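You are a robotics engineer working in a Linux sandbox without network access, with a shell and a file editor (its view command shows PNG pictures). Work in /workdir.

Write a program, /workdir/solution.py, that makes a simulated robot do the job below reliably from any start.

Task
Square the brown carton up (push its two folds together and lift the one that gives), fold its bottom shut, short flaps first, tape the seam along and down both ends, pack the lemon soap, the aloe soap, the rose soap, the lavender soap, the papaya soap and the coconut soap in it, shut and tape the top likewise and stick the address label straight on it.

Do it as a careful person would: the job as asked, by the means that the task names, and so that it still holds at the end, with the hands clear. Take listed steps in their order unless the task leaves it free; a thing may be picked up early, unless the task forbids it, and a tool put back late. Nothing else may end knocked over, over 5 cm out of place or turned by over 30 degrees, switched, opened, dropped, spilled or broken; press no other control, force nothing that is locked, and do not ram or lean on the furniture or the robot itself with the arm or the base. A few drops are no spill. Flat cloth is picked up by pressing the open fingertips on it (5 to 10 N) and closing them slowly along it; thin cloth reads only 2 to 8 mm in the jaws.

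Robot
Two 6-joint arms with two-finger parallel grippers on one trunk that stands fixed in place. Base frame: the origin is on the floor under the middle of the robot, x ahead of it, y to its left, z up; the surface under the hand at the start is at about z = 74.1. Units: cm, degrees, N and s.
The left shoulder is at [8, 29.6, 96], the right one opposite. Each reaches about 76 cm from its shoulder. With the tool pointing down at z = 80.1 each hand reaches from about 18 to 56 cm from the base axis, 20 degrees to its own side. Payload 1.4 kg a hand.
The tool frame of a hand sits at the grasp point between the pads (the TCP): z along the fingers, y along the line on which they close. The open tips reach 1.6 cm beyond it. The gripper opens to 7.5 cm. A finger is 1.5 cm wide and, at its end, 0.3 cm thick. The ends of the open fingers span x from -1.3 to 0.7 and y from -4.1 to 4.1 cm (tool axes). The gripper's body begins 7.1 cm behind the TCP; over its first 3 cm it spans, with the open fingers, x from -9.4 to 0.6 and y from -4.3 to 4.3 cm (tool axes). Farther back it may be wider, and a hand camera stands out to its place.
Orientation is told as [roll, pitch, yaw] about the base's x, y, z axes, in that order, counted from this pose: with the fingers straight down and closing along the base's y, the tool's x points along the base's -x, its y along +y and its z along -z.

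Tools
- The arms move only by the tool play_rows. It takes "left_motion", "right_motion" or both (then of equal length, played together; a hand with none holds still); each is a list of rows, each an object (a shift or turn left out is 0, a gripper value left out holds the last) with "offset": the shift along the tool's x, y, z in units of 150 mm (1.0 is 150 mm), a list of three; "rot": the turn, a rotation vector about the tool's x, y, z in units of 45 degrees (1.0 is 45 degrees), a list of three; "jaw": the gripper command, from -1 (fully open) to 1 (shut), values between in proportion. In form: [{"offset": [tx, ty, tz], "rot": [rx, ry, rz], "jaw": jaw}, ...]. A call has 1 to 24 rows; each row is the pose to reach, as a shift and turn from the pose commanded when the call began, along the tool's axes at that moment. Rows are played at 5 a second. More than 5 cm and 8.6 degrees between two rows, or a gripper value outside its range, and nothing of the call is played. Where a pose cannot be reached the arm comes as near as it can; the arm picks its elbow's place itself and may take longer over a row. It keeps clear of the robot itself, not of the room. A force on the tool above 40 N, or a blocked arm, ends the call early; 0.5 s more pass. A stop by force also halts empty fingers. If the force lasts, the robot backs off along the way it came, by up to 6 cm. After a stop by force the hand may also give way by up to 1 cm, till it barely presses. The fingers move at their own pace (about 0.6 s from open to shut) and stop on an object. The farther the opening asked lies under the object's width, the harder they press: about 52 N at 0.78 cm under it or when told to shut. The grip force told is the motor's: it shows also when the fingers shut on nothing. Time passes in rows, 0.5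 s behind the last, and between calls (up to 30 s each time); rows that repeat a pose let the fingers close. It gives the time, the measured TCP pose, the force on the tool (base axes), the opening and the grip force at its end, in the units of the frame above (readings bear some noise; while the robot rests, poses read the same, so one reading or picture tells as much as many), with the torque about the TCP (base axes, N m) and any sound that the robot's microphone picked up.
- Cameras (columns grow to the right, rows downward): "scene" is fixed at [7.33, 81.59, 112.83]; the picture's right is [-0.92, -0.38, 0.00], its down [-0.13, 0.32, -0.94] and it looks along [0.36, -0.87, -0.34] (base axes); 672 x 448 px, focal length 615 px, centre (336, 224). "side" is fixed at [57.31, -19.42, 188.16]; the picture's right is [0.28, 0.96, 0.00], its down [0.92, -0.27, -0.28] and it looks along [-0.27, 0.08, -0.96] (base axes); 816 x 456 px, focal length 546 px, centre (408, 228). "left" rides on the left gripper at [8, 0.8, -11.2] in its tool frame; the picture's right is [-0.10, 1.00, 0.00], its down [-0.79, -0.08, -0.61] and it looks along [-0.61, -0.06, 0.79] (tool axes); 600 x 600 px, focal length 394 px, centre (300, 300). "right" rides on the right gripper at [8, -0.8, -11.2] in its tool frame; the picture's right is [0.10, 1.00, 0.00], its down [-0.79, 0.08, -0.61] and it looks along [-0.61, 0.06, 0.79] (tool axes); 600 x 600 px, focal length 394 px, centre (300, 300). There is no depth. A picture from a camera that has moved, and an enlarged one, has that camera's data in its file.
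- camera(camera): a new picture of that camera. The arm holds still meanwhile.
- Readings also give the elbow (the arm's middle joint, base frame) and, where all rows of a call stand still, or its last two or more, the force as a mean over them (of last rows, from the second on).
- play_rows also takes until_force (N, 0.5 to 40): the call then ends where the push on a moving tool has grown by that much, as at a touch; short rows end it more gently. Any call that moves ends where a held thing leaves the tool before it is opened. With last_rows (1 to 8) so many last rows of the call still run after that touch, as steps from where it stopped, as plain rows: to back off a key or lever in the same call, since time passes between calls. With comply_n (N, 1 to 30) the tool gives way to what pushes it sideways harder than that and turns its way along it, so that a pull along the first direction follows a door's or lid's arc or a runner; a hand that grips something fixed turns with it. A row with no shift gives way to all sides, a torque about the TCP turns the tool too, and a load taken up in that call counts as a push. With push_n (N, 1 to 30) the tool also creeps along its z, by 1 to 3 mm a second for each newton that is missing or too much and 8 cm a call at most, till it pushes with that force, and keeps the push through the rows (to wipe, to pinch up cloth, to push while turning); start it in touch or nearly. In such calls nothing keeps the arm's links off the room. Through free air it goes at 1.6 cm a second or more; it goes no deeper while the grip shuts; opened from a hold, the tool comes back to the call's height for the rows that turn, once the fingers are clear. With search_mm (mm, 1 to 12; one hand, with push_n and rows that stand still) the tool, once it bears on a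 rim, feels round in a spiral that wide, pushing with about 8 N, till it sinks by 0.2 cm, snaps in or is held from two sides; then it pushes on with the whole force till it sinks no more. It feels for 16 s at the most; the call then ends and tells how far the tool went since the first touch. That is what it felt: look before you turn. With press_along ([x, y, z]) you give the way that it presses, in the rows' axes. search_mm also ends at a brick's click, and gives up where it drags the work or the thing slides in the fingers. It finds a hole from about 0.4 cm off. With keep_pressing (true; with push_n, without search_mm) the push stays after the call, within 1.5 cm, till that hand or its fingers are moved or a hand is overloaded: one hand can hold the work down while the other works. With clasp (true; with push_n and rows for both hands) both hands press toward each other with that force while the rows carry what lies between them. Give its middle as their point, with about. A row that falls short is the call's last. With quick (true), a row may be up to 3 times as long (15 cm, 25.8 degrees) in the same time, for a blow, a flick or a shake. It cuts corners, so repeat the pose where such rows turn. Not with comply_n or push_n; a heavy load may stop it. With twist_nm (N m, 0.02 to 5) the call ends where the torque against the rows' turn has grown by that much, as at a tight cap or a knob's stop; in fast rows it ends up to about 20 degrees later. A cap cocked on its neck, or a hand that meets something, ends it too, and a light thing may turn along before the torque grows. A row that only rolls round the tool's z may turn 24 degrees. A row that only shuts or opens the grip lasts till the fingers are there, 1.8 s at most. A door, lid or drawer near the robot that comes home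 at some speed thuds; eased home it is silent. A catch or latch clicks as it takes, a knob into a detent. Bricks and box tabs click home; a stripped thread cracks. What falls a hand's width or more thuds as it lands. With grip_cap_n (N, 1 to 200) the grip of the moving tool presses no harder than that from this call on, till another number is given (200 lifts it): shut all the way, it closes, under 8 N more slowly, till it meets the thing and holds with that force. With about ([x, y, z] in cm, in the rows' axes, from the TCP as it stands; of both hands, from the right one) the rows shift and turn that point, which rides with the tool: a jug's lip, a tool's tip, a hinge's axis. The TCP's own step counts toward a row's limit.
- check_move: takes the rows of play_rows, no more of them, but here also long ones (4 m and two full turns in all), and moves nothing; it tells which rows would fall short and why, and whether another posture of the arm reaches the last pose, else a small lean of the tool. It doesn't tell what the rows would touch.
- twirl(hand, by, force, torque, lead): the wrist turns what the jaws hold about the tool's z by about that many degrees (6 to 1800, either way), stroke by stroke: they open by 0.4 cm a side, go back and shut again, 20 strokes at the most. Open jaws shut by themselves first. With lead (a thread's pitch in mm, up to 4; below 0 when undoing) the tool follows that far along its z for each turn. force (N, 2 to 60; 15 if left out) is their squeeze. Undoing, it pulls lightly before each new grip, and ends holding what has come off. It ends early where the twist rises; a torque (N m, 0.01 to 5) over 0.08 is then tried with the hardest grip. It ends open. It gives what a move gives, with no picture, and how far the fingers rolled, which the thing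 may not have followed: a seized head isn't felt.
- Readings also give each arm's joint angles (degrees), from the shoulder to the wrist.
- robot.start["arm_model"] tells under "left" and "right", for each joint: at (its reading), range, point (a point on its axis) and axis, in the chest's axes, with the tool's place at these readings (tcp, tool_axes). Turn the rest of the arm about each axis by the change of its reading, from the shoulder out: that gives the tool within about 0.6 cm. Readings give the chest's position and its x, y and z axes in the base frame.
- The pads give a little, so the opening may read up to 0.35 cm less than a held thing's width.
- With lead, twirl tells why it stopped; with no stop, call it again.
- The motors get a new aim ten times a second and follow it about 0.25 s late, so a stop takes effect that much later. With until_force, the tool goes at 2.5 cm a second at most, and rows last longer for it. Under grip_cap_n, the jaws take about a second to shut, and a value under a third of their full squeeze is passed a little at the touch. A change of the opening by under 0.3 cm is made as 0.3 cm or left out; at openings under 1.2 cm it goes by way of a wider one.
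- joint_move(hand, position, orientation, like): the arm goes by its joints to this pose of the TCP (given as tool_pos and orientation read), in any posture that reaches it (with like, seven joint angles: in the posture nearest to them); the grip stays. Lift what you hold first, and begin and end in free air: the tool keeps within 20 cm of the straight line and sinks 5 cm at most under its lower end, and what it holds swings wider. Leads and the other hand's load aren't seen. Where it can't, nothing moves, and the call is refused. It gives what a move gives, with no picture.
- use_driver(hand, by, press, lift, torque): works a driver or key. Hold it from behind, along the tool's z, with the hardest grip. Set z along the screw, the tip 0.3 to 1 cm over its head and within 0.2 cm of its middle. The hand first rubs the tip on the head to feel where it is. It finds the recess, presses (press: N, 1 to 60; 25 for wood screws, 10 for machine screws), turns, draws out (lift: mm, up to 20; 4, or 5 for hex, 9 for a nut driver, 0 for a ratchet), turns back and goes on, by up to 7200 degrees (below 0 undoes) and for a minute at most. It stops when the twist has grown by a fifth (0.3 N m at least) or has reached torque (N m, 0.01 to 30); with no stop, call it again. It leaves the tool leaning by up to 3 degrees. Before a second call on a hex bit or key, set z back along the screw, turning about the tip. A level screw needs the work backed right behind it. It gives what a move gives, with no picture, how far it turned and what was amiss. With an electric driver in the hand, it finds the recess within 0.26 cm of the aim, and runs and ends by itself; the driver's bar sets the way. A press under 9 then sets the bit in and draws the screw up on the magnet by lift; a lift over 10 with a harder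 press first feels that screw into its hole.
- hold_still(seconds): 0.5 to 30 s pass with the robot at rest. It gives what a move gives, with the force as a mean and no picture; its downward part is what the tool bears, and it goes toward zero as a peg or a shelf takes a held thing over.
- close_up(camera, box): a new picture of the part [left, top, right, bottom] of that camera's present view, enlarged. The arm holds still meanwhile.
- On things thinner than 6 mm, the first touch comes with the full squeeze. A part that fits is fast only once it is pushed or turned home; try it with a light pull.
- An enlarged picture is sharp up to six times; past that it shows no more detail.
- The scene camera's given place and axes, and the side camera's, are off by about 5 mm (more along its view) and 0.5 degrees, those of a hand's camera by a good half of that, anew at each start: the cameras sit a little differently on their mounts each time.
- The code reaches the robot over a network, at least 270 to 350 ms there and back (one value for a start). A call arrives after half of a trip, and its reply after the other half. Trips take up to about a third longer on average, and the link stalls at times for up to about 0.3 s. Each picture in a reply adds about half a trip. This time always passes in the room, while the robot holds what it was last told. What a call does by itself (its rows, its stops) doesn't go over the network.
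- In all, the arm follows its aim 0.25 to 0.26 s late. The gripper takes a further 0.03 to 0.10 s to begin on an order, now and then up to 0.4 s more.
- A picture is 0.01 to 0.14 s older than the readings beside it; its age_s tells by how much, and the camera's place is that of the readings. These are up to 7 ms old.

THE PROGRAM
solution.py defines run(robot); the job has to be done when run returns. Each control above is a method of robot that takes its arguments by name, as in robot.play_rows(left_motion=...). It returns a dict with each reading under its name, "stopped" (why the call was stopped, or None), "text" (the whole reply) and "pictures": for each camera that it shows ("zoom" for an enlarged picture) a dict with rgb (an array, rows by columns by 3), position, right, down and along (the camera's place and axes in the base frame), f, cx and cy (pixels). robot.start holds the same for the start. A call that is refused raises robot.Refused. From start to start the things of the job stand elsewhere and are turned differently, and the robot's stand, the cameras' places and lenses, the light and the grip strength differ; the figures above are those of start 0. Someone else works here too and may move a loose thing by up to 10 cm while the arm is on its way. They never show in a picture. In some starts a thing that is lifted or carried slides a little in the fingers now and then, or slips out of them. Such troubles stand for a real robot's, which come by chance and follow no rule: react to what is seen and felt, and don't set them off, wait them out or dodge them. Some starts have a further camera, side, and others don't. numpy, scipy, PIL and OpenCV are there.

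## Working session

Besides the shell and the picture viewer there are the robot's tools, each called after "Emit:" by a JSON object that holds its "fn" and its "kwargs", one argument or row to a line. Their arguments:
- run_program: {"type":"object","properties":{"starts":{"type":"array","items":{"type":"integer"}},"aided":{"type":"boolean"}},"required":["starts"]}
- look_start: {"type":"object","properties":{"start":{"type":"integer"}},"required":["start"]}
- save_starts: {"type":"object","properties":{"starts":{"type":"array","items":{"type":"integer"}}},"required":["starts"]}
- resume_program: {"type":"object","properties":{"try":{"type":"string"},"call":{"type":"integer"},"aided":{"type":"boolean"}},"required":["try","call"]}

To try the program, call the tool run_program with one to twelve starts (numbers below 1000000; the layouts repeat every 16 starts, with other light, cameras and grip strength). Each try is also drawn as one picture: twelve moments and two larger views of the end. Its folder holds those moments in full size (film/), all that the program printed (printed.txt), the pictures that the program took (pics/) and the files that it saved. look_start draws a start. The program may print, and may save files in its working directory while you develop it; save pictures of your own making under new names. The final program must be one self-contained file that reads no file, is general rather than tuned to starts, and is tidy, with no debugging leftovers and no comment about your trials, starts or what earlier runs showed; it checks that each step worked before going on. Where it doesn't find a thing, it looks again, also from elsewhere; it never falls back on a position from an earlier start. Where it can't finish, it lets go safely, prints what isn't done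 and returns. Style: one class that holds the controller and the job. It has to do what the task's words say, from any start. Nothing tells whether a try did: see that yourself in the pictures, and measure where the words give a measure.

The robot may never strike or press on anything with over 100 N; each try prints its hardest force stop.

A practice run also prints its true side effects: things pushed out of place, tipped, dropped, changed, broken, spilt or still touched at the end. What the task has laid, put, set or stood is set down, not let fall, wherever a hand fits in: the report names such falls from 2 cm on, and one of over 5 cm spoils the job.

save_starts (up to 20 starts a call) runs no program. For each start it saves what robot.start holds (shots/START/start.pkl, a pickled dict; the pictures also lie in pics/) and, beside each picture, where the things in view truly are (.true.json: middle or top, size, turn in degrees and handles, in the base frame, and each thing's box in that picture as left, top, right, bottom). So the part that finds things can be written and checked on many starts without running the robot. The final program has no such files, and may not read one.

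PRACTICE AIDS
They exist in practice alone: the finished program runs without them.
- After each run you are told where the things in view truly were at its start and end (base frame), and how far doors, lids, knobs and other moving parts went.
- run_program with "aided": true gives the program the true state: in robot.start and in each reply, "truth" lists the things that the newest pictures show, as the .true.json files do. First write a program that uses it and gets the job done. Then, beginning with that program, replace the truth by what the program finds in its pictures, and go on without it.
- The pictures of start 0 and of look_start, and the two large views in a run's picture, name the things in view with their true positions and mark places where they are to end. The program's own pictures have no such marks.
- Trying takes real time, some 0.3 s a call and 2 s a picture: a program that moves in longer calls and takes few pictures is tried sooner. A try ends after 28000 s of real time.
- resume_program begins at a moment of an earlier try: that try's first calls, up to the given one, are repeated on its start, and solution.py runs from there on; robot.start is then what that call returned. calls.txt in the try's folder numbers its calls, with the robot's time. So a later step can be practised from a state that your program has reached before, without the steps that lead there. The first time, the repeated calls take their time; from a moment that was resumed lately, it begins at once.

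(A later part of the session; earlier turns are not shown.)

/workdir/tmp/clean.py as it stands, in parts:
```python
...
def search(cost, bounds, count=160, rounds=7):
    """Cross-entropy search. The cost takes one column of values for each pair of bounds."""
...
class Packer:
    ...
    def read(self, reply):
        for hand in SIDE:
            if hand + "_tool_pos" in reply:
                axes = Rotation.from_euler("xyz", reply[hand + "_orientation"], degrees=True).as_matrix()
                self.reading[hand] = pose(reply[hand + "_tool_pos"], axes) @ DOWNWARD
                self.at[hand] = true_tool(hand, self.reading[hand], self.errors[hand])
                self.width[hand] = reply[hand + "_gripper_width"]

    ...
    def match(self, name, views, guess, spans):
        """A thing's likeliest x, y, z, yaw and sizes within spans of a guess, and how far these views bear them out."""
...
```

```bash
cd /workdir && cat src/g_square.py src/h_flaps.py
```

```text
    # Squaring up

    def free_spot(self, wish, pointing_at, reach=60):
        """A frame on the table, near a wished x and y and in the left arm's reach, where the carton has room with its length toward a point."""
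        outline = vec(*np.meshgrid(np.linspace(-11.5, 11.5, 5), np.linspace(-8.5, 8.5, 3)), 0.6).reshape(-1, 3)

        def spot(x, y):
            return level(x, y, self.table, atan2d(pointing_at[1] - y, pointing_at[0] - x))

        def cost(x, y):
            points = apply(spot(x, y), outline)
            crowding = np.maximum(3 - block_gaps(points, self.room()), 0).max(-1)
            overhang = np.maximum(-2.5 - apply(inverse(self.frame("table edge")), points)[..., 0], 0).max(-1)
            return crowding**2 + overhang**2 + ((norm(vec(x, y) - wish) / 5)**2 + np.maximum(np.hypot(x - 6, y - 30) - reach, 0)**2)[:, 0]

        return spot(*search(cost, [(25, 55), (-30, 20)])[0])

    def choose_station(self):
        """Where the carton is to stand for the work on it. For taping, its seam has to point ahead of the left shoulder."""
        self.station = self.free_spot((40, -9.5), (11, 24))
        self.packing_spot = self.free_spot((34, 0), (6, 30), 41.5)

    def rolled(self, angle, spot, count=10):
        """The carton's poses as it is rolled about its length, on the table, and brought to a spot."""
        first, swivel = self.bulk_middle(self.carton), wrap(heading(spot) - heading(self.carton), 180)
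        return np.array([self.on_table(mix(first, place(spot), share), turn(z=swivel * share) @ self.carton @ turn(x=angle * share))
                         for share in np.linspace(0, 1, count)])

    def make_room(self):
        """Two fingertips slide the flat carton away from the trunk, if it lies too near to be opened and taken."""
        middle = self.ground() @ shift(y=-WIDTH / 2)
        outline = vec(*np.meshgrid(np.linspace(-13, 13, 7), np.linspace(-19.5, 19.5, 7)), 0.6).reshape(-1, 3)

        def cost(x, y, yaw):
            points = apply(level(x, y, self.table, yaw), outline)
            crowding = np.maximum(3 - block_gaps(points, self.room()), 0).max(-1)
            return 4 * crowding**2 + ((vec(x - 45, y - place(self.station)[1], yaw + 8)[:, 0] / vec(4, 12, 15))**2).sum(-1)

        x, y, _ = place(middle)
        (far, y, yaw), _ = search(cost, [(x, x + 15), (y - 6, y + 6), (-20, 20)])
        self.log('room', vec(x, far, y, yaw))
        if min(far, 43) < x + 2.5:
            return
        goal = level(far, y, self.table, yaw)
        stances = {hand: self.plan_touch(hand, apply(np.array([middle, goal]), (0, 12 * SIDE[hand], 1.5)), -6 * Z, self.rest(OTHER[hand]))
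                   for hand in SIDE}

        def tips(frame, height, force=(0, 0, 0)):
            return {hand: pressing(hand, pose(apply(frame, (0, 12 * SIDE[hand], height))) @ stances[hand], force) for hand in SIDE}

        for hand, tool in tips(middle, 4).items():
            self.travel(hand, tool)
        self.move(tips(middle, 0.8, -6 * Z), step=0.6)
        self.move(tips(goal, 0.8, vec(2, 0, -6)), step=0.8, rest=2)
        self.move({hand: shift(z=vec(0, 5)) @ self.at[hand] for hand in SIDE})
        self.carton = goal @ inverse(middle) @ self.carton
        self.look_at_carton()

    @staticmethod
    def opening_arc(shears, slide):
        """Each fingertip's place, lean and force while the lying carton opens and slides right, and how far it has slid."""
        def by(*pairs):
            return np.interp(shears, *zip(*pairs))

        slid, radius = by((50, 0), (95, slide)), by((45, WIDTH), (90, WIDTH - 2.5))
        force = by((15, 24), (35, 9), (50, 5), (90, 3.5), (115, 5))
        left = vec(0, LENGTH / 2 + by((60, 0.35), (115, 1.2)) - slid, by((35, 0), (50, 1.2)))
        right = vec(0, -LENGTH / 2 - 0.5 - slid - radius * cosd(shears), radius * sind(shears) + by((60, -0.7), (120, 0.6)))
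        return {"left": (left, by((70, -28), (112, -52)), vec(0, -force, by((20, -6), (45, 0)))),
                "right": (right, by((25, -8), (90, 22)), vec(0, force, by((90, 0), (115, -3))))}, slid

    def open_tube(self):
        """Pushes the carton's two folds together and lifts the right one. If it gives, the walls are bent past square."""
        if self.shear < 10:
            self.make_room()
        ground, leans = self.ground(), {}
        slide = np.clip(place(ground)[1] - place(self.station)[1] + 2, 6, 12)
        self.opening.update(left=0, right=0)

        def tip(hand, point, sideways, force=(0, 0, 0), lean=None):
            tool = ground @ pose(point, turn(x=sideways)) @ fingertip((0, 0, 0), leans[hand] if lean is None else lean, 0, 0)
            return pressing(hand, tool, force @ ground[:3, :3].T) if np.any(force) else tool

        def follow(first, last):
            arc = self.opening_arc(np.linspace(first, last, int(abs(last - first) / 5) + 2), slide)[0]
            self.move({hand: tip(hand, *arc[hand]) for hand in SIDE}, step=1.5)

        shears = np.linspace(2, 112, 8)
        arc, slid = self.opening_arc(shears, slide)
        panels = list(carton_blocks(lying(ground @ shift(y=-slid), shears), shears, self.flaps).values())
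        for hand in SIDE:
            (leans[hand],), _ = search(lambda lean: np.abs(lean[:, 0] - 10) / 20 + self.risk(
                hand, tip(hand, *arc[hand][:2], lean=lean), ROBOT_BLOCKS, self.room() + panels, self.rest(OTHER[hand]), 1), [(-15, 35)], 40, 3)
            self.log('arc', hand, round(leans[hand]), round(_, 1))
        folds = {"left": (LENGTH / 2 + 0.3, -28, 6), "right": (-LENGTH / 2 - WIDTH - 0.3, -8, 2)}

        def at_folds(gap, height, squeeze=0, lean_on=0):
            return {hand: tip(hand, (0, y + gap * SIDE[hand], height), sideways, vec(0, -squeeze * SIDE[hand], -lean_on * down))
                    for hand, (y, sideways, down) in folds.items()}

        for hand, tool in at_folds(1.4, 10).items():
            self.travel(hand, tool)
        self.check_carton(SIDE)
        ground = self.ground()
        self.move(at_folds(1.4, 2.5))
        self.move(at_folds(1.1, -0.3, 0, 0.8), step=0.5)
        ground = ground @ shift(y=apply(inverse(ground) @ self.at["left"], TIP)[1] - folds["left"][0])
        for squeeze in (3, 8, 15, 24) if self.shear < 10 else (3,):
            self.move(at_folds(0, 0, squeeze, 1), step=0.8, bend=3)
            self.log('squeeze', squeeze, *[apply(inverse(ground) @ self.at[hand], TIP) - vec(0, folds[hand][0], 0) for hand in SIDE])
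            if squeeze > 3 and self.lag(at_folds(0, 0)) > 2.8:
                raise RuntimeError("a finger has slipped off its fold")
        if self.shear < 10:
            self.move({"right": tip("right", (0, folds["right"][0], 3), vec(-12, 10, -8), 24 * Y)}, step=0.8, bend=2.5)
            self.shot('scene', tag='pop')
        follow(12 if self.shear < 10 else 30, 45)
        gave = 2.2 < self.resisted("right", ground[:3, 1]) < 8.7
        self.log('gave', self.resisted("right", ground[:3, 1]), self.resisted("left", -ground[:3, 1]))
        if gave:
            follow(50, 112)
            self.shot('scene', tag='held')
            self.wait(4)
            ground, slide, self.shear = ground @ shift(y=-slide), 0, 58.0
            self.carton = lying(ground, self.shear)
            follow(105, 70)
        arc = self.opening_arc(60 if gave else 45, 0)[0]
        self.move({hand: tip(hand, point + vec(0, vec(2, 3, 3) * SIDE[hand], vec(1, 2, 8)), sideways)
                   for hand, (point, sideways, _) in arc.items()}, step=1.5)

    def stand_up(self):
        """The left hand takes the lying carton by its uppermost bottom flap and stands it on its top flaps."""
        cartons = self.rolled(90, self.station, 13)
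        cartons = shift(z=np.interp(range(13), [0, 2, 10, 12], [0, 1.5, 1.5, 0])) @ cartons
        share = np.linspace(0, 1, 13)

        def way(along, lean, flip, slant):
            bends = mix(slant, np.maximum(0.55 * slant - 10, 0), share)
            tools = cartons @ flap_frame(BACK, BOTTOM, -bends, self.shear) @ pinch(along, lean, flip)
            edgewise = cartons[0] @ flap_frame(BACK, BOTTOM, 0, self.shear) @ pinch(along, lean, flip) @ shift(z=vec(-6, 0))
            return pose(apply(edgewise, TIP), tools[..., :1, :, :]) @ pose(-TIP), tools

        def cost(*values):
            entry, tools = way(*values)
            self.opening["left"] = 6
            risk = self.risk("left", entry, self.room(), self.panels(), self.rest("right"), 1.5)
            self.opening["left"] = 0
            risk += self.risk("left", tools[:, ::3], self.room(), panels, self.rest("right"))
            return risk + ((vec(*values)[:, 0] / vec(8, 60, 99, 25))**2).sum(-1)

        panels = [part for name, part in carton_blocks(cartons[::3], self.shear, self.flaps).items() if name != (BOTTOM, BACK)]
        values, _ = search(cost, [(-8, 8), (-70, 70), (-1, 1), (0, 45)])
        self.log('stand', values, round(_, 1))
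        entry, tools = way(*values)
        self.travel("right", self.rest("right"))
        self.travel("left", entry[0], 6)
        self.check_carton(["left"])
        self.steer({"left": entry})
        self.opening["left"] = 0
        self.move({"left": tools[0]}, step=0.6, rest=3)
        self.shot('scene', tag='grip')
        if not self.holds("left", BOARD):
            raise RuntimeError("the fingers missed the flap")
        self.carton, self.doubts = cartons[-1], [self.carton]
        self.move({"left": tools[:11]})
        self.move({"left": tools[11:]}, step=0.8)
        self.shot('scene', tag='stands')
        if not self.holds("left", BOARD):
            raise RuntimeError("the flap has slipped out of the fingers")
        self.doubts = []
        self.square_walls()

    def square_walls(self):
        """Both hands hold the standing carton by its flaps and shear it so far past square that it springs back to it."""
        if not self.holds("left", BOARD):
            grasp = self.plan_pinch("left", BACK, self.carton, np.array([self.shear, 90, 135]), np.zeros(3))
            self.take_flap("left", BACK, grasp)
        self.look_at_carton(["right"], (6, 6, 0, 20, 20, 60))
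        beyond = 142 if self.shear < 90 else 90 - 2.5 * (self.shear - 90)
        shears = np.r_[np.linspace(self.shear, beyond, 13), np.linspace(beyond, 90, 7)]
        goal = self.rolled(0, self.station)[-1]
        cartons = np.array([blend(self.carton, goal, min(step / 8, 1)) for step in range(len(shears))])

        def frames(wall):
            return cartons @ flap_frame(wall, BOTTOM, mix(self.flaps[BOTTOM, wall], 0, np.arange(len(shears)) / 3), shears)

        ways = {"left": frames(BACK) @ inverse(frames(BACK)[0]) @ self.at["left"]}
        grasp = self.plan_pinch("right", RIGHT, cartons[::4], shears[::4], 0 * shears[::4], ways["left"][::4])
        self.take_flap("right", RIGHT, grasp)
        ways["right"] = frames(RIGHT) @ grasp
        self.move({hand: way[:13] for hand, way in ways.items()})
        self.shot('side', tag='sheared')
        self.wait(6)
        self.move({hand: way[13:] for hand, way in ways.items()})
        self.carton, self.shear = goal, 90.0
        for hand in SIDE:
            self.leave_flap(hand)
    # Flaps

    def plan_pinch(self, hand, wall, cartons, shears, angles, other=None):
        """The best grip on an upper flap, in the flap's frame, for taking it through these states."""
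        self.opening[hand] = 0
        flaps, end = self.flaps.tolist(), self.upper()
        flaps[end][wall] = angles
        panels = [part for name, part in carton_blocks(cartons, shears, flaps).items() if name != (end, wall)]
        frames = cartons @ flap_frame(wall, end, angles, shears)
        other = self.rest(OTHER[hand])[None] if other is None else other

        def cost(*values):
            return (self.risk(hand, frames @ pinch(*values), self.room(), panels, other) + np.abs(values[1][:, 0]) / 60
                    + self.risk(hand, frames[[0, -1]] @ pinch(*values) @ shift(z=-6), self.room(), other=other[[0, -1]]))

        values, _ = search(cost, [(2.5 - half_span(wall), half_span(wall) - 2.5), (-78, 78), (-1, 1)])
        self.log('pinch', hand, wall, self.why(hand, frames @ pinch(*values), other, panels), values, round(_, 1))
        return pinch(*values)

    def take_flap(self, hand, wall, grasp):
        tool = self.carton @ flap_frame(wall, self.upper(), self.flaps[self.upper(), wall], self.shear) @ grasp
        self.travel(hand, tool @ shift(z=-6), 4)
        self.check_carton([hand])
        self.steer({hand: tool @ shift(z=vec(-5, 0))})
        self.grip(hand, 0)
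        if not self.holds(hand, BOARD):
            raise RuntimeError("the fingers missed the flap")

    def leave_flap(self, hand):
        self.aim[hand] = self.at[hand]
        self.grip(hand, 4)
        self.move({hand: self.aim[hand] @ shift(z=-6.5)})

    def drag(self, spot):
        """The left hand draws the open carton to a spot by the nearer long flap."""
        cartons, wall = self.rolled(0, spot, 4), min(LONG, key=lambda wall: place(self.carton @ wall_frame(wall))[0])
        angles = np.full(4, self.flaps[self.upper(), wall])
        grasp = self.plan_pinch("left", wall, cartons, self.shear, angles)
        self.travel("right", self.rest("right"))
        self.take_flap("left", wall, grasp)
        tools = cartons @ flap_frame(wall, self.upper(), angles, self.shear) @ grasp
        self.move({"left": tools}, step=1.0, bend=3)
        self.settle({"left": tools[-1]}, tries=1)
        self.carton = cartons[-1]
        self.leave_flap("left")

    def start_flap(self, hand, wall):
        self.travel(OTHER[hand], self.rest(OTHER[hand]))
        self.twist_flap(hand, wall, 55)

    def twist_flap(self, hand, wall, angle):
        """Twists an upper flap inward. A push on a crease that is still stiff would only shear or shove the carton."""
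        end = self.upper()
        bends = np.linspace(self.flaps[end, wall], angle, 10)
        grasp = self.plan_pinch(hand, wall, self.carton, self.shear, bends[::3], self.at[OTHER[hand]][None])
        self.take_flap(hand, wall, grasp)
        tools = self.carton @ flap_frame(wall, end, bends, self.shear) @ grasp
        self.move({hand: tools}, bend=5)
        self.settle({hand: tools[-1]}, within=0.5, tries=1)
        self.shot('scene', tag='twisted')
        self.wait(3)
        self.move({hand: tools[:4:-1]})
        self.flaps[end, wall] = 0.55 * angle
        self.leave_flap(hand)

    def share_out(self, walls):
        """Which hand takes which of two opposite walls."""
        leftward = [place(self.carton @ wall_frame(wall))[1] for wall in walls]
        return {"right": walls[np.argmin(leftward)], "left": walls[np.argmax(leftward)]}

    def plan_fold(self, hand, end, wall, angle, alongs, other, keep_out=()):
        """How a fingertip, somewhere between two places along a flap, bends it to an angle."""
        self.opening[hand] = 0
        rest, share = self.flaps[end, wall], np.linspace(0, 1, 10)
        angles = np.r_[rest - 12, np.linspace(rest - 18, angle, 9)]
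        frames = self.carton @ flap_frame(wall, end, angles, self.shear)
        faces, radius = frames[:, :3, 1], np.r_[10, np.interp(angles[1:], [45, 90], [5.6, 5.2])]
        moment = np.clip(0.07 * (angles - rest), 0, np.interp(angles, [0, 150], [1.7, 3])) * half_span(wall)
        forces = (moment / radius)[:, None] * faces
        flaps = self.flaps.tolist()
        flaps[end][wall] = np.maximum(angles, max(rest, 35))
        panels = carton_blocks(self.carton, self.shear, flaps)
        touched = [panels.pop((end, wall)), panels.pop((end, (wall + 2) % 4)), panels.pop(wall)]
        blocks = [*self.room(), *panels.values(), *keep_out]

        def way(along, *values):
            lean_x, lean_y, yaw = (mix(first, first + change, share) for first, change in zip(values[:3], values[3:]))
            return fingertip(apply(frames, vec(along, -BOARD - 0.3, radius)), lean_x, lean_y, outward(hand, place(self.carton)) + yaw)

        def leaving(tools):
            return shift(z=3) @ tools[..., 6, :, :] @ shift(z=-3)

        def cost(*values):
            tools = way(*values)
            strained = np.maximum(6 - arm_joints(hand, np.array([pressing(hand, tools[:, -1], forces[-1]), leaving(tools)]))[1].min(0), 0)
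            glancing = np.maximum(np.interp(angles, [-20, 60], [-0.65, 0.35]) - (tools[..., :3, 2] * faces).sum(-1), 0).max(-1)
            return (self.risk(hand, tools, blocks, touched, other, 1.5) + 20 * glancing + (strained / 3)**2
                    + norm(vec(*values[4:]))[:, 0] / 30 + ((vec(*values[:3])[:, 0] / vec(8, 50, 50))**2).sum(-1))

        values, _ = search(cost, [alongs] + [(-size, size) for size in (45, 45, 105, 30, 30, 15)])
        self.log('fold', hand, wall, values, round(_, 1))
        tools = way(*values)
        return SimpleNamespace(end=end, wall=wall, angles=angles, along=values[0], tools=tools,
                               aims=pressing(hand, tools, forces), back=[*tools[:5:-1], leaving(tools)])

    def plan_pair(self, end, walls, angles, alongs, keep_out=()):
        """How both hands bend two opposite flaps, in line with each other so that the carton stays put."""
        walls = self.share_out(walls)
        across = half_span(walls["right"] + 1)
        for_left = block(self.carton @ flap_frame(walls["right"], end, 0, self.shear), (-4, 4), (across + 1, across + 9), (0, 22))
        right = self.plan_fold("right", end, walls["right"], angles["right"], alongs, self.rest("left"), [for_left, *keep_out])
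        left = self.plan_fold("left", end, walls["left"], angles["left"], (-right.along,) * 2, right.tools)
        return {"right": right, "left": left}

    def fold(self, plans, seconds):
        for hand, plan in plans.items():
            self.travel(hand, plan.tools[0])
        self.check_carton(plans)
        self.steer({hand: plan.tools[1:] for hand, plan in plans.items()}, {hand: plan.aims[1:] for hand, plan in plans.items()},
                   within=0.8, most=6)
        self.shot('scene', tag='bent')
        self.wait(seconds)
        for plan in plans.values():
            self.flaps[plan.end, plan.wall] = plan.angles[-1]

    def unfold(self, plans):
        """Lets bent flaps spring back as far as they will, and lifts the fingers off them."""
        self.move({hand: plan.back for hand, plan in plans.items()})
        for plan in plans.values():
            self.flaps[plan.end, plan.wall] = 0.6 * plan.angles[-1]

    def crease(self, walls, angle, seconds):
        plans = self.plan_pair(self.upper(), walls, dict.fromkeys(SIDE, angle), (4 - half_span(walls[0]), half_span(walls[0]) - 4))
        self.fold(plans, seconds)
        self.unfold(plans)

    def tuck_top(self):
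        """Folds the short top flaps in, and a long one over them.

        The right flap meets the soaps before it is bent enough to stay, so it is held down meanwhile.
        """
        walls = self.share_out(LONG)
        long_flap = self.carton @ flap_frame(walls["left"], TOP, 0)
        sweep = block(long_flap, (-LENGTH / 2, LENGTH / 2), (0, FLAP - 1), (0, FLAP - 1))
        away = -np.sign(apply(inverse(self.carton @ flap_frame(self.share_out(SHORT)["right"], TOP, 0)), place(long_flap))[0])
        plans = self.plan_pair(TOP, SHORT, {"left": 158, "right": 114}, sorted(away * vec(2.5, 4.5)), [sweep])
        self.fold(plans, 15)
        self.move({"right": pressing("right", plans["right"].tools[-1], -12 * Z)}, step=1)
        self.unfold({"left": plans["left"]})
        self.shot('side', tag='short')
        self.twist_flap("left", walls["left"], 62)
        self.unfold({"right": plans["right"]})
```

```bash
cd /workdir && cat src/i_tape.py src/j_turn.py src/l_label.py
```

```text
    # Taping

    def gun_risk(self, *tools):
        """The risk of coming down on the lying gun, or leaving it, at these poses."""
        self.opening["right"], blocks = 5, ROBOT_BLOCKS + self.furniture["label"]
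        return sum(self.risk("right", shift(z=vec(0, 8)) @ tool, blocks, other=self.rest("left")) for tool in tools)

    def plan_gun(self):
        """How to lay the gun on its board so that the hand can take it facing the butt, as taping needs."""
        home, board = self.frame("gun"), self.furniture["tool board"]
        around = [*self.room("gun", "tool board"), block(self.station, (-16, 12), (-13, 13), (0, 18))]

        def laid(x, y, yaw):
            return home @ level(x, y, 0, yaw)

        def cost(x, y, yaw, lean):
            gun = laid(x, y, yaw)
            risk = self.gun_risk(home @ gun_grasp(lean), gun @ gun_grasp(lean), gun @ TAPING_GRASP)
            points = np.concatenate([apply(laid(x * share, y * share, yaw * share), GUN_BALLS[:, :3]) for share in (0.5, 1)], -2)
            crowding = np.maximum(1.5 + np.tile(GUN_BALLS[:, 3], 2) - block_gaps(points, around), 0).max(-1)
            feet = apply(gun, ROLL + vec((0, 0, -5), (3, -3, 0), -3.3))
            overhang = np.maximum(block_gaps(feet, board), 0).max(-1)
            return risk + 2 * crowding**2 + 4 * overhang**2 + ((vec(x, y, yaw, lean - 15)[:, 0] / vec(12, 15, 120, 25))**2).sum(-1)

        values, _ = search(cost, [(-8, 10), (-20, 4), (20, 110), (0, 30)])
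        self.log('gun', values, round(_, 1))
        self.gun_home, self.gun_ready = home, laid(*values[:3])

    def take_gun(self, grasp):
        self.pick_up("right", "gun", grasp, HANDLE_WIDTH, GUN_BALLS, GUN_WEIGHT)

    def shift_gun(self, goal):
        """Lays the gun at a goal; or ready for taping, which suits either grasp, if none fits both where it lies and there."""
        for spot in (goal, self.gun_ready):
            values, risk = search(lambda lean, flip: ((lean[:, 0] - 15) / 25)**2 + self.gun_risk(
                self.frame("gun") @ gun_grasp(lean, flip), spot @ gun_grasp(lean, flip)), [(-10, 35), (-1, 1)], 60, 4)
            self.log('gun grasp', values, round(risk, 1))
            if risk < 50:
                break
        bring = self.set_down if self.gun_lies_at(self.gun_home) or self.gun_lies_at(self.gun_ready) else self.carry_to
        self.take_gun(gun_grasp(*values))
        bring("right", spot)

    def seam(self):
        """A frame in the middle of the shut upper flaps' outside: x along the seam to the left, z up."""
        frame = self.carton @ turn(y=180 * (self.carton[2, 2] < 0)) @ shift(z=HALF_HEIGHT + BOARD)
        return frame @ turn(z=180 * (frame[1, 0] < 0))

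    def rolling(self, track):
        """The tool's poses for a track of the roller."""
        along, up, slope = np.array(track, float).T[:3]
        return self.seam() @ shift(along, 0, up) @ turn(y=180 - slope) @ turn(x=-90) @ pose(-ROLLER) @ self.load["right"].grasp

    def roll(self, track, holder, within=3.5):
        """Runs the roller along a track while the left hand holds the carton down. Gives what was heard."""
        earlier = len(self.heard)
        forward, upward = np.array(track, float).T[3:]
        ahead, weight = forward[:, None] * self.seam()[:3, 0], 17 - 0.6 * SOAP_WEIGHT * len(self.packed)
        self.move({"right": pressing("right", self.rolling(track), ahead + upward[:, None] * Z, apply(inverse(self.load["right"].grasp), ROLLER)),
                   "left": pressing("left", holder, -0.6 * ahead - weight * Z)}, step=0.7, bend=4)
        self.gun_log(track)
        if norm(self.roller_lag(track[-1])) > within:
            raise RuntimeError("the roller has left its track")
        return self.heard[earlier:]

    def roller_lag(self, point):
        return point[:2] - apply(inverse(self.seam()) @ self.at["right"] @ inverse(self.load["right"].grasp), ROLLER)[::2]

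    def lay_tape(self, track, holder):
        """Tape rips as it leaves the roll, and snaps where it parts."""
        if "rip" not in self.roll(track, holder) or "snap" in self.heard:
            raise RuntimeError("the tape has torn off")

    def round_edge(self, track, holder):
        """Takes the roller round an edge of the carton point by point, and helps it on where the tape holds it back."""
        for point in track:
            self.roll([point], holder, 7)
            if (self.roller_lag(point) * vec(1, -np.sign(point[0]))).max() > 0.6:
                self.settle({"right": self.rolling([point])[0]}, within=0.6, most=4)
            self.gun_log([point])

    def check_gun_grasp(self):
        """Sees, with the left hand's camera, whether the gun has slid in the fingers, and allows for it."""
        load, view = self.load["right"], self.see("left")

        def grasp(x, y, z, pitch):
            return pose(vec(x, y, z)) @ load.grasp @ turn(y=pitch)

        values, quality = fit([view], lambda *slide: roller_shape(self.at["right"] @ inverse(grasp(*slide))), roller_marks(),
                              (0, 0, 0, 0), (2, 0, 0, 16))
        self.held('gun', values, quality, [view], grasp(*values))
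        if quality > 0.6:
            load.grasp = grasp(*values)

    def seam_is_covered(self):
        """Whether, all along the seam and on both its sides, the colour is fuller than that of bare card."""
        points = apply(self.seam(), vec(np.linspace(-10, 10, 40).reshape(5, 8), vec(1, -1, 5, -5, 7, -7)[:, None, None], 0))
        views = [self.see(camera, place(self.carton)) for camera in (*SIDE, *self.fixed)]
        fullness = np.median([pick(cv2.cvtColor(view.rgb, cv2.COLOR_RGB2HSV), project(view, points), 1) for view in views], -1)
        excess = fullness[:, :2] - np.median(fullness[:, 2:], 1, keepdims=True)
        self.log('cover', excess.max(0).min())
        return excess.max(0).min() > 30

    def tape(self, end):
        """Presses the long flaps shut and tapes up the right end, along the seam and down the left end."""
        self.take_gun(TAPING_GRASP)
        self.move({"right": shift(z=12) @ self.aim["right"]}, step=1.5)

        def holder():
            return self.seam() @ fingertip((4, 0, 0.5), -45, 0, 180)

        self.travel("left", shift(z=8) @ holder(), WIDE_OPEN)
        self.check_carton(["left"])
        self.settle({"left": shift(z=8) @ holder()})
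        self.move({"left": [shift(z=3) @ holder(), pressing("left", holder(), -15 * Z)]}, step=1.2)
        self.flaps[end] = 90
        self.check_carton(["left"], 3)
        self.travel("right", shift(z=10) @ self.rolling(ONSET)[0])
        self.move({"right": shift(z=8) @ self.rolling(ONSET)[0]})
        self.check_gun_grasp()
        self.move({"right": self.rolling(ONSET)[0]}, step=1.5)
        self.settle({"right": self.rolling(ONSET)[0]})
        self.gun_log(ONSET[:1])
        if "rip" not in self.roll(ONSET, holder()):
            raise RuntimeError("the tape doesn't catch")
        self.roll([ONSET[-1] + vec(0, self.roller_lag(ONSET[-1])[1], 0, 0, 0)], holder())
        self.heard = ""
        self.round_edge(OVER_THE_EDGE, holder())
        self.lay_tape(ONTO_THE_SEAM, holder())
        self.move({"left": [holder(), pose(self.seam()[:3, :3] @ (6, 0, 3)) @ holder()]})
        spot = apply(self.seam(), (7, -5.2, 0))
        holder = pose(spot) @ self.plan_touch("left", spot, 5 * self.seam()[:3, 0] - 17 * Z, self.rolling([*ALONG_THE_SEAM, *PAST_THE_EDGE, CUTS[0]]))
        self.travel("left", shift(z=3) @ holder)
        self.settle({"left": shift(z=3) @ holder})
        self.move({"left": [holder, pressing("left", holder, -12 * Z)]}, step=1)
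        self.lay_tape(ALONG_THE_SEAM, holder)
        self.round_edge(PAST_THE_EDGE, holder)
        self.lay_tape(DOWN_THE_END, holder)
        if not any("snap" in self.roll([cut], holder, 7) for cut in CUTS):
            raise RuntimeError("the tape isn't cut")
        self.roll(LIFT_OFF[:1], holder)
        self.move({"left": [holder, shift(z=2) @ holder @ shift(z=-1.5)]}, step=1)
        self.travel("left", self.rest("left"))
        self.move({"right": self.rolling(LIFT_OFF)}, step=1.5)
        self.carry_to("right", self.gun_ready)
        self.look_at_carton()
        if self.flaps[end, LONG].min() < 72 or (self.tried(self.tape) < 3 and not self.seam_is_covered()):
            raise RuntimeError("the tape doesn't hold the flaps")
        self.flaps[end] = 90
        self.taped.append(end)
    # Turning the taped carton over

    @cached_property
    def rolling_spot(self):
        """Where the hands have the most room for rolling the carton over."""
        def risk(spot):
            cartons = np.array([self.on_table(place(spot), spot @ turn(x=angle)) for angle in range(180, 361, 45)])
            return sum(self.plan_clasp(hand, wall, quarter)[1]
                       for hand, wall in (("left", LEFT), ("right", RIGHT)) for quarter in (cartons[:3], cartons[2:]))

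        return min((self.free_spot((x, y), (x, 100)) for x in (39, 42) for y in (-4, 0, 4)), key=risk)

    def plan_clasp(self, hand, wall, cartons):
        """A hand's pose on an end wall, in the carton's frame, for carrying it through these poses, and its risk."""
        self.opening[hand] = 0
        panels = list(carton_blocks(cartons, 90, self.flaps).values())
        gaps = np.r_[3, np.zeros(len(cartons) - 2), 3]

        def grasp(phase, lean, flip):
            return (wall_frame(wall) @ shift(0, -BOARD - 0.2, 1) @ turn(y=phase) @ turn(x=lean - 90)
                    @ turn(z=180 * (flip > 0)) @ pose(-TIP))

        def cost(*values):
            tools = cartons @ pose(-gaps[:, None] * wall_frame(wall)[:3, 1]) @ grasp(*values)
            return self.risk(hand, tools, self.room() + [self.top()], panels, self.rest(OTHER[hand])) + np.abs(values[1][:, 0] - 45) / 30

        values, risk = search(cost, [(-180, 180), (15, 65), (-1, 1)])
        self.log('clasp', hand, self.why(hand, cartons @ pose(-gaps[:, None] * wall_frame(wall)[:3, 1]) @ grasp(*values), self.rest(OTHER[hand])[None], panels), values, round(risk, 1))
        return grasp(*values), risk

    def carry_carton(self, spot, angle=0, force=7):
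        """Both hands clasp the carton by its ends, roll it about its length and set it down at a spot."""
        cartons = self.rolled(angle, spot)
        cartons = np.array([cartons[0], *(shift(z=1.8) @ cartons), cartons[-1]])
        walls = self.share_out(SHORT)
        grasps = {hand: self.plan_clasp(hand, wall, cartons)[0] for hand, wall in walls.items()}
        inward = {hand: (cartons @ wall_frame(wall))[:, :3, 1] for hand, wall in walls.items()}

        def beside(index, gap):
            return {hand: pose(-gap * inward[hand][index]) @ cartons[index] @ grasps[hand] for hand in SIDE}

        for hand, tool in beside(0, 3).items():
            self.travel(hand, tool)
        self.check_carton(SIDE)
        self.move(beside(0, 1.2))
        self.settle(beside(0, 1.2))
        aims = {hand: pressing(hand, cartons @ grasps[hand], force * inward[hand]) for hand in SIDE}
        self.move({hand: way[0] for hand, way in aims.items()}, step=0.7)
        self.carton, self.doubts = cartons[-1], [self.carton]
        self.move({hand: way[1:-1] for hand, way in aims.items()}, step=1.5, bend=4)
        self.shot('scene', tag='over')
        self.move({hand: shift(z=-0.7) @ way[-1] for hand, way in aims.items()}, step=0.7)
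        self.move(beside(-1, 3), step=1)
    # The label

    def label_place(self):
        """In the middle of the near top flap, as the leaflet shows it."""
        return self.seam() @ shift(y=3.9)

    def laying(self, along, up):
        """The right tool's pose for holding the label over its place."""
        return self.label_place() @ label_grip(along, up, 32, self.label_aside)

    def take_label(self):
        """Bends up the end that sticks out of the feeder, pinches it and draws the label off."""
        def peeling(pitch, aside):
            along = vec(-4, -2, 0, 0, -3, -7, -7) + 2.3 * (1 - cosd(pitch)) * vec(0, 0, 0.8, 1, 1, 1, 1)
            up = vec(0.6, 0.3, 0.2, 0, 0.5, 5, 12) + 2.3 * sind(pitch) * vec(0, 0, 0, 1, 1, 0, 0)
            return self.frame("label") @ label_grip(along, up, pitch + vec(0, 0, 0, 0, 0, 5, 10), aside)

        def cost(pitch, aside):
            self.label_aside = aside
            tools = np.concatenate([peeling(pitch, aside), self.laying(vec(2, 0, -4), vec(10, 1, 2))], 1)
            return self.risk("right", tools, self.room("label") + [self.top()], other=self.rest("left")) + (pitch + aside)[:, 0] / 20

        self.travel("right", self.viewpoint("right", place(self.frame("label")), 24, (-20, 0)), 3.5)
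        self.check_thing("label", "right")
        values, _ = search(cost, [(22, 55), (0, 45)], 60, 4)
        self.log('label', values, round(_, 1))
        tools, self.label_aside = peeling(*values), values[1]
        self.travel("right", tools[0])
        self.steer({"right": tools[:4]}, step=0.6)
        self.grip("right", 0)
        self.move({"right": tools[4:]}, step=0.6)
        self.take_up("right", "label", label_grip(0, 0, *values), HANGING_LABEL, 0)
        self.shot('scene', place(self.at["right"]), 12, 'label')
        self.shot('right', tag='label')

    def check_label_grip(self):
        """Sees whether the label hangs from the fingers, and allows for it if it has turned in them."""
        def label(x, y, pitch, aside):
            return self.at["right"] @ inverse(label_grip(0, 0, pitch, aside)) @ shift(x, y)

        guess = 0, 0, -11, self.label_aside
        target = place(label(*guess))
        self.travel("left", self.viewpoint("left", target, 32, 22 * self.seam()[:2, 0]), 0)
        views = [self.see(camera, target, 12) for camera in ("left", *self.fixed)]
        values, quality = fit(views, lambda *at: label_shape(label(*at)), paper_marks(), guess, (1.3, 1.3, 4, 15))
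        self.held('label', values - guess, quality, views, None)
        if quality > 0.8:
            self.label_aside = values[3]

    def lay_label(self):
        """Lets the label's free end down on its place; the left hand presses it on, and the right lets go."""
        goal = self.label_place()
        self.travel("right", self.laying(2.2, 10))
        self.check_label_grip()
        self.move({"right": self.laying(2.2, 10)})
        self.load["right"] = NO_LOAD
        stance = self.plan_touch("left", apply(goal, [(9, 0, 5), (0, 0, 0), (-4, -2, 2)]), -6 * Z, self.laying(vec(2, 0, -8), vec(10, 1, 8)))

        def dab(*spots):
            for spot in spots:
                tool = pose(apply(goal, (*spot, 0))) @ stance
                self.move({"left": [shift(z=2) @ self.at["left"], shift(z=2) @ tool, pressing("left", tool, -6 * Z)]}, step=1)

        self.travel("left", pose(apply(goal, (9, 0, 5))) @ stance)
        self.check_carton(["left"])
        self.settle({"right": self.laying(2.2, 10)})
        self.shot('right', tag='label')
        self.steer({"right": self.laying(vec(2.2, 1.7, 0.6, 0), vec(8, 5, 3, 0.8))}, step=0.8)
        dab((4, 0), (0, 0))
        self.grip("right", 1.3)
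        self.move({"right": self.laying(-4, 1.5)}, step=0.5)
        self.move({"right": self.laying(-4, 4)})
        self.travel("right", self.rest("right"))
        dab((-4, 2), (-4, -2), (4, -2), (4, 2))
        self.move({"left": shift(z=4) @ self.at["left"]})
        self.shot('scene', place(goal), 12, 'label')

    def stick_label(self):
        if self.load["right"] is NO_LOAD:
            self.take_label()
        self.lay_label()
        self.look_at_carton()
        goal = self.label_place()
        self.seek("label", [self.see(hand) for hand in SIDE], (*place(goal), heading(goal)), (8, 8, 0.3, 40))
        self.labelled = True
        if abs(wrap(self.found["label"][3] - heading(goal))) > 6:
            print("The label is on, but crooked.")
```

```bash
cd /workdir && cp -r src tmp/src_bak1 && cat > tmp/wrap.py <<'E'
"""wraps long lines in src at the shallowest comma/operator"""
import re,glob,ast,tokenize,io,sys
LIM=120
def cands(line):
    out=[];stack=[];q=None;i=0
    while i<len(line):
        c=line[i]
        if q:
            if c=='\\': i+=1
            elif c==q: q=None
        elif c in '"\'': q=c
        elif c in '([{': stack.append(i+1)
        elif c in ')]}':
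            if stack: stack.pop()
            else: return out+[None]
        elif c==' ' and stack and line[:i].strip():
            rest=line[i+1:]
            if re.match(r'(for|if) ',rest): out.append((i,list(stack),0))
            elif line[i-1]==',' and not re.search(r'(for|lambda) [\w, ()*]*$',line[:i]): out.append((i,list(stack),1))
            elif re.match(r'(or|and|else) ',rest): out.append((i,list(stack),2))
            elif re.match(r'[+-] ',rest): out.append((i,list(stack),3))
            elif re.match(r'[*@/] ',rest): out.append((i,list(stack),4))
        i+=1
    return out
for f in sorted(glob.glob('src/*.py')):
    o=[]
    for line in open(f).read().split('\n'):
        if len(line)>LIM and not re.match(r"\s*self\.(log|shot|sought|fitted|gun_log|held)\(",line):
            c=cands(line) if '"""' not in line else []
            c=[k for k in c if k and k[0]<=LIM and k[1][-1]+len(line)-k[0]-1<=LIM and len(k[1])==1 and k[1][-1]<62]
            if c:
                i,st,_=min(c,key=lambda k:(k[2],abs(k[0]-(st0:=k[1][-1])-(len(line)-k[0]))))
                print(line[:i]);print(' '*st[-1]+line[i+1:])
                o+=[line[:i],' '*st[-1]+line[i+1:]];continue
            print('##',f[4],line)
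        o.append(line)
    if len(sys.argv)>1: open(f,'w').write('\n'.join(o))
E
python3 tmp/wrap.py
```

```text
    counts = np.max([np.divide(apart(way[:-1], way[1:]), [[step], [bend]]) for way in ways.values()],
                    (0, 1)).astype(int) + 1
## a     return {name: np.array([blend(way[leg], way[leg + 1], (row + 1) / count) for leg, count in enumerate(counts) for row in range(count)])
                     + [[-4.5, 0, 0, 1.8], [5, 0, 0, 1.8], [19, -1.5, 0, 2.5],
                        [22.8, -2.6, -1.5, 1.4], [22.8, -2.6, 1.5, 1.4]])
ALONG_THE_SEAM = [(0, 1.25, 55, 1, -6), (5, 1.25, 47, 1.5, -6),
                  (END - 2.5, 1.25, 42, 1, -6), (END - 1.2, 1.25, 40, 1, -3)]
    return [block(gun, (-6, 6.8), (-1.1, 1.1), (-1.6, 1.6)),
            block(gun @ pose(ROLL), (-3.8, 3.8), (-3.8, 3.8), (-2.4, 2.4)),
        return 400 * (np.cross(a, b) * line).sum(-1) / (np.hypot(norm(np.cross(a, line)), norm(np.cross(b, line)))
                                                        + 1e-9)
    "lavender": (238, 297, 11, 110, 42, 110), "papaya": (18, 42, 42, 110, 58,
                                                         110), "coconut": (-99, 399, -9, 19, 60, 110),
## d         view.maps[colour] = np.prod([np.clip(0.5 + np.minimum(channel - low, high - channel) / 8, 0, 1) for channel, (low, high)
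            drawing = cv2.polylines(np.ones(light.shape, np.uint8),
                                    list(np.rint(lines[chosen]).astype(np.int32)), False, 0)
## d             layers.append(np.minimum(2 * np.minimum(cv2.distanceTransform(drawing, cv2.DIST_L2, 3), 200), 255).astype(np.uint8))
## d     frames = np.stack(np.broadcast_arrays(*[middle @ pose(axes=half[..., None] * np.eye(3)) for middle, half in blocks]), -3)
            proof[...,
                  edges] = 1 / (1 + (pick(edge_map(view), pixels[..., edges, :], layer) / 2 / (blur / size + 0.5))**2)
## d         seen, borne = np.concatenate([np.array(agreement(views, shape(*part.T), marks, blur)) @ weights for part in parts], 1)
        trials = np.clip(np.where(RANDOM.random(size) < 0.3 / len(low), RANDOM.uniform(low, high, size), trials),
                         low, high)
                marks += [(index, vec(side, face, up), 2, 0.6)
                          for face, up in ((1, -0.7), (-1, -0.2), (1, 0.3), (-1, 0.8))]
    return rim_marks(0, 6, 5) + [mark for side in (-0.93, 0.93)
                                 for mark in line_marks(0, (-1, side, 1), (1, side, 1), 5, 1, "paper")]
    return rim_marks(0, 3, 4) + [(0, vec(x, y, 1), "tape", 1) for x in (-0.75, 0, 0.75)
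                                 for y in (-0.85, -0.3, 0.3, 0.85)]
MODELS = {"label": (label_shape, paper_marks()),
          "leaflet": (leaflet_shape, paper_marks()), "gun": (gun_shape, gun_marks()),
## e                 self.command[hand], commands[hand] = self.reading[hand] if reply["stopped"] else rows[:played][-1], rows[played:]
        paths = in_rows({hand: np.r_[[self.aim[hand]], np.reshape(way, (-1, 4, 4))] for hand, way in ways.items()},
                        step, bend)
## e         """Goes exactly through poses, settling at each. Aims, if given, allow for the forces that are expected there."""
## e         """Notes that a hand now carries a thing, which these balls cover. The grasp is the tool's pose in the thing's frame."""
        self.load[hand] = SimpleNamespace(name=name, grasp=grasp, width=self.width[hand],
                                          balls=np.c_[centres, balls[:, 3]],
            detour = search(cost, [(-size, size) for size in (30, 40, 40, 45, 30, 30, 15, 20, 20, 20, 15, 15)],
                            80, 9)[0]
            return self.risk(hand, tool(*values),
                             self.room() + self.panels()) + (norm(vec(*values)[:, 0] - (0, 0, 3, 5)) / 2)**2
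## e         """A stance of the shut hand, as its pose with the tips at the origin, in which both tips can press down on these points."""
        arms = [arm_balls(hand, arm_joints(hand, self.at[hand])[0], self.opening[hand], NO_LOAD.balls)
                for hand in SIDE if hand != camera]
        view.free = free_range(view, ROBOT_BLOCKS,
                               np.concatenate([np.c_[centres, radii + 0.8] for centres, radii, _ in arms]), hulls)
## f         """A tool pose with the target in the clear part of its picture, seen from above at about this slant to +x and +y."""
        views += [self.see(camera, vec(*target)) for camera in self.fixed
                  for target in ((45, 25, 76), (58, -8, 82), (42, -42, 76))]
            self.at[hand], self.aim[hand] = true_tool(hand, np.array([self.reading[hand], self.command[hand]]),
                                                      self.errors[hand])
        self.seek("tool board", views, (*apply(label, (-1.5, 6.8, 0))[:2], z + 1.2, heading(label), 32, 26.5),
                  (5, 5, 0, 20, 2, 2))
                    or self.spot(name,
                                 *self.match(name, [self.go_and_see(likeliest[:3], 28, slant)], likeliest, spans / 4))):
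            guesses = [(x, y, self.table + 2 + 2 * others[1] * half[2], *others[:2], stance)
                       for stance, half in enumerate(SOAP_HALVES)]
## f         """Fits the carton's x, y, z, yaw, shear and upper flaps anew, within spans. Tells whether the views bear it out."""
            sheared = wall_frame(FRONT,
                                 self.shear) @ inverse(wall_frame(FRONT, shear)) if carton[2, 1] > 0.5 else pose()
            values, quality = fit(views, lambda *at: list(carton_blocks(*state(carton, *at)).values()),
                                  carton_marks(self.flaps),
## f         """Sees how the carton and its flaps stand, with these hands' cameras and the fixed ones; if need be, again from elsewhere."""
## f         return np.concatenate([apply(middle, signs * half) for middle, half in carton_blocks(carton, self.shear, self.flaps).values()])
## g         """A frame on the table, near a wished x and y and in the left arm's reach, where the carton has room with its length toward a point."""
            return crowding**2 + overhang**2 + ((norm(vec(x, y) - wish) / 5)**2
                                                + np.maximum(np.hypot(x - 6, y - 30) - reach, 0)**2)[:, 0]
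## g         """Where the carton is to stand for the work on it. For taping, its seam has to point ahead of the left shoulder."""
## g         return np.array([self.on_table(mix(first, place(spot), share), turn(z=swivel * share) @ self.carton @ turn(x=angle * share))
## g             return 4 * crowding**2 + ((vec(x - 45, y - place(self.station)[1], yaw + 8)[:, 0] / vec(4, 12, 15))**2).sum(-1)
## g         stances = {hand: self.plan_touch(hand, apply(np.array([middle, goal]), (0, 12 * SIDE[hand], 1.5)), -6 * Z, self.rest(OTHER[hand]))
            return {hand: pressing(hand, pose(apply(frame, (0, 12 * SIDE[hand], height))) @ stances[hand], force)
                    for hand in SIDE}
## g         """Each fingertip's place, lean and force while the lying carton opens and slides right, and how far it has slid."""
        right = vec(0, -LENGTH / 2 - 0.5 - slid - radius * cosd(shears),
                    radius * sind(shears) + by((60, -0.7), (120, 0.6)))
## g         """Pushes the carton's two folds together and lifts the right one. If it gives, the walls are bent past square."""
            tool = ground @ pose(point,
                                 turn(x=sideways)) @ fingertip((0, 0, 0), leans[hand] if lean is None else lean, 0, 0)
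## g                 hand, tip(hand, *arc[hand][:2], lean=lean), ROBOT_BLOCKS, self.room() + panels, self.rest(OTHER[hand]), 1), [(-15, 35)], 40, 3)
## g             return {hand: tip(hand, (0, y + gap * SIDE[hand], height), sideways, vec(0, -squeeze * SIDE[hand], -lean_on * down))
            edgewise = cartons[0] @ flap_frame(BACK, BOTTOM, 0,
                                               self.shear) @ pinch(along, lean, flip) @ shift(z=vec(-6, 0))
        panels = [part for name, part in carton_blocks(cartons[::3], self.shear, self.flaps).items()
                  if name != (BOTTOM, BACK)]
## g         """Both hands hold the standing carton by its flaps and shear it so far past square that it springs back to it."""
            return cartons @ flap_frame(wall, BOTTOM,
                                        mix(self.flaps[BOTTOM, wall], 0, np.arange(len(shears)) / 3), shears)
                    + self.risk(hand, frames[[0, -1]] @ pinch(*values) @ shift(z=-6),
                                self.room(), other=other[[0, -1]]))
            return fingertip(apply(frames, vec(along, -BOARD - 0.3, radius)), lean_x,
                             lean_y, outward(hand, place(self.carton)) + yaw)
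## h             strained = np.maximum(6 - arm_joints(hand, np.array([pressing(hand, tools[:, -1], forces[-1]), leaving(tools)]))[1].min(0), 0)
            glancing = np.maximum(np.interp(angles, [-20, 60], [-0.65, 0.35]) - (tools[..., :3, 2] * faces).sum(-1),
                                  0).max(-1)
        for_left = block(self.carton @ flap_frame(walls["right"], end, 0, self.shear),
                         (-4, 4), (across + 1, across + 9), (0, 22))
        right = self.plan_fold("right", end, walls["right"], angles["right"],
                               alongs, self.rest("left"), [for_left, *keep_out])
        self.steer({hand: plan.tools[1:] for hand, plan in plans.items()},
                   {hand: plan.aims[1:] for hand, plan in plans.items()},
        plans = self.plan_pair(self.upper(), walls, dict.fromkeys(SIDE, angle),
                               (4 - half_span(walls[0]), half_span(walls[0]) - 4))
## h         away = -np.sign(apply(inverse(self.carton @ flap_frame(self.share_out(SHORT)["right"], TOP, 0)), place(long_flap))[0])
## i             points = np.concatenate([apply(laid(x * share, y * share, yaw * share), GUN_BALLS[:, :3]) for share in (0.5, 1)], -2)
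## i             return risk + 2 * crowding**2 + 4 * overhang**2 + ((vec(x, y, yaw, lean - 15)[:, 0] / vec(12, 15, 120, 25))**2).sum(-1)
## i         """Lays the gun at a goal; or ready for taping, which suits either grasp, if none fits both where it lies and there."""
        return self.seam() @ shift(along, 0,
                                   up) @ turn(y=180 - slope) @ turn(x=-90) @ pose(-ROLLER) @ self.load["right"].grasp
## i         self.move({"right": pressing("right", self.rolling(track), ahead + upward[:, None] * Z, apply(inverse(self.load["right"].grasp), ROLLER)),
        return point[:2] - apply(inverse(self.seam()) @ self.at["right"] @ inverse(self.load["right"].grasp),
                                 ROLLER)[::2]
        values, quality = fit([view], lambda *slide: roller_shape(self.at["right"] @ inverse(grasp(*slide))),
                              roller_marks(),
        points = apply(self.seam(),
                       vec(np.linspace(-10, 10, 40).reshape(5, 8), vec(1, -1, 5, -5, 7, -7)[:, None, None], 0))
## i         fullness = np.median([pick(cv2.cvtColor(view.rgb, cv2.COLOR_RGB2HSV), project(view, points), 1) for view in views], -1)
        holder = pose(spot) @ self.plan_touch("left", spot, 5 * self.seam()[:3, 0] - 17 * Z,
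                                              self.rolling([*ALONG_THE_SEAM, *PAST_THE_EDGE, CUTS[0]]))
            return self.risk(hand, tools, self.room() + [self.top()], panels,
                             self.rest(OTHER[hand])) + np.abs(values[1][:, 0] - 45) / 30
## k         """Where a soap belongs: two rows from the carton's right end, and one on top, all clear of the left top flap."""
        return self.floor() @ shift(along, (half[1] + 0.8) * (2 * column - 1),
                                    half[2] + (0, 0.6, 2 * max(first[2], second[2]))[row])
## k             return (self.risk("left", np.concatenate([take, self.lifted("left", take)], 1), blocks, [under, *self.room(name)], clear=1.5)
            return min(*block_gaps(spot, self.room(name, "soap board") + self.panels()),
                       apply(inverse(self.frame("table edge")), spot)[0, 0])
        points = apply(max(self.frame(name) @ turn(z=vec(0, 180)), key=room),
                       vec(vec(-4.5, -4.5, 2, 2), 0, vec(4, -1.3, -1.3, 4)))
        walls = [block(self.floor() @ wall_frame(wall), (-15, 15), (-9, 0), (0, 2 * HALF_HEIGHT + FLAP - 0.5))
                 for wall in range(4)]
## k         """The hand barely fits in, so its body passes the right flap's edge first and its camera the left one after that."""
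## k         if not self.lost("left") and height < place(put)[2] + min(2 * tries, 3 if name in SOAPS[4:] else 4) and carton_stays():
            return self.risk("right", tools, self.room("label") + [self.top()],
                             other=self.rest("left")) + (pitch + aside)[:, 0] / 20
        stance = self.plan_touch("left", apply(goal, [(9, 0, 5), (0, 0, 0), (-4, -2, 2)]),
                                 -6 * Z, self.laying(vec(2, 0, -8), vec(10, 1, 8)))
                self.move({"left": [shift(z=2) @ self.at["left"], shift(z=2) @ tool, pressing("left", tool, -6 * Z)]},
                          step=1)
## m             if name in SOAPS and (np.abs(apply(inverse(self.carton), self.found[name][:3])) < (LENGTH / 2, WIDTH / 2, HALF_HEIGHT)).all():
```

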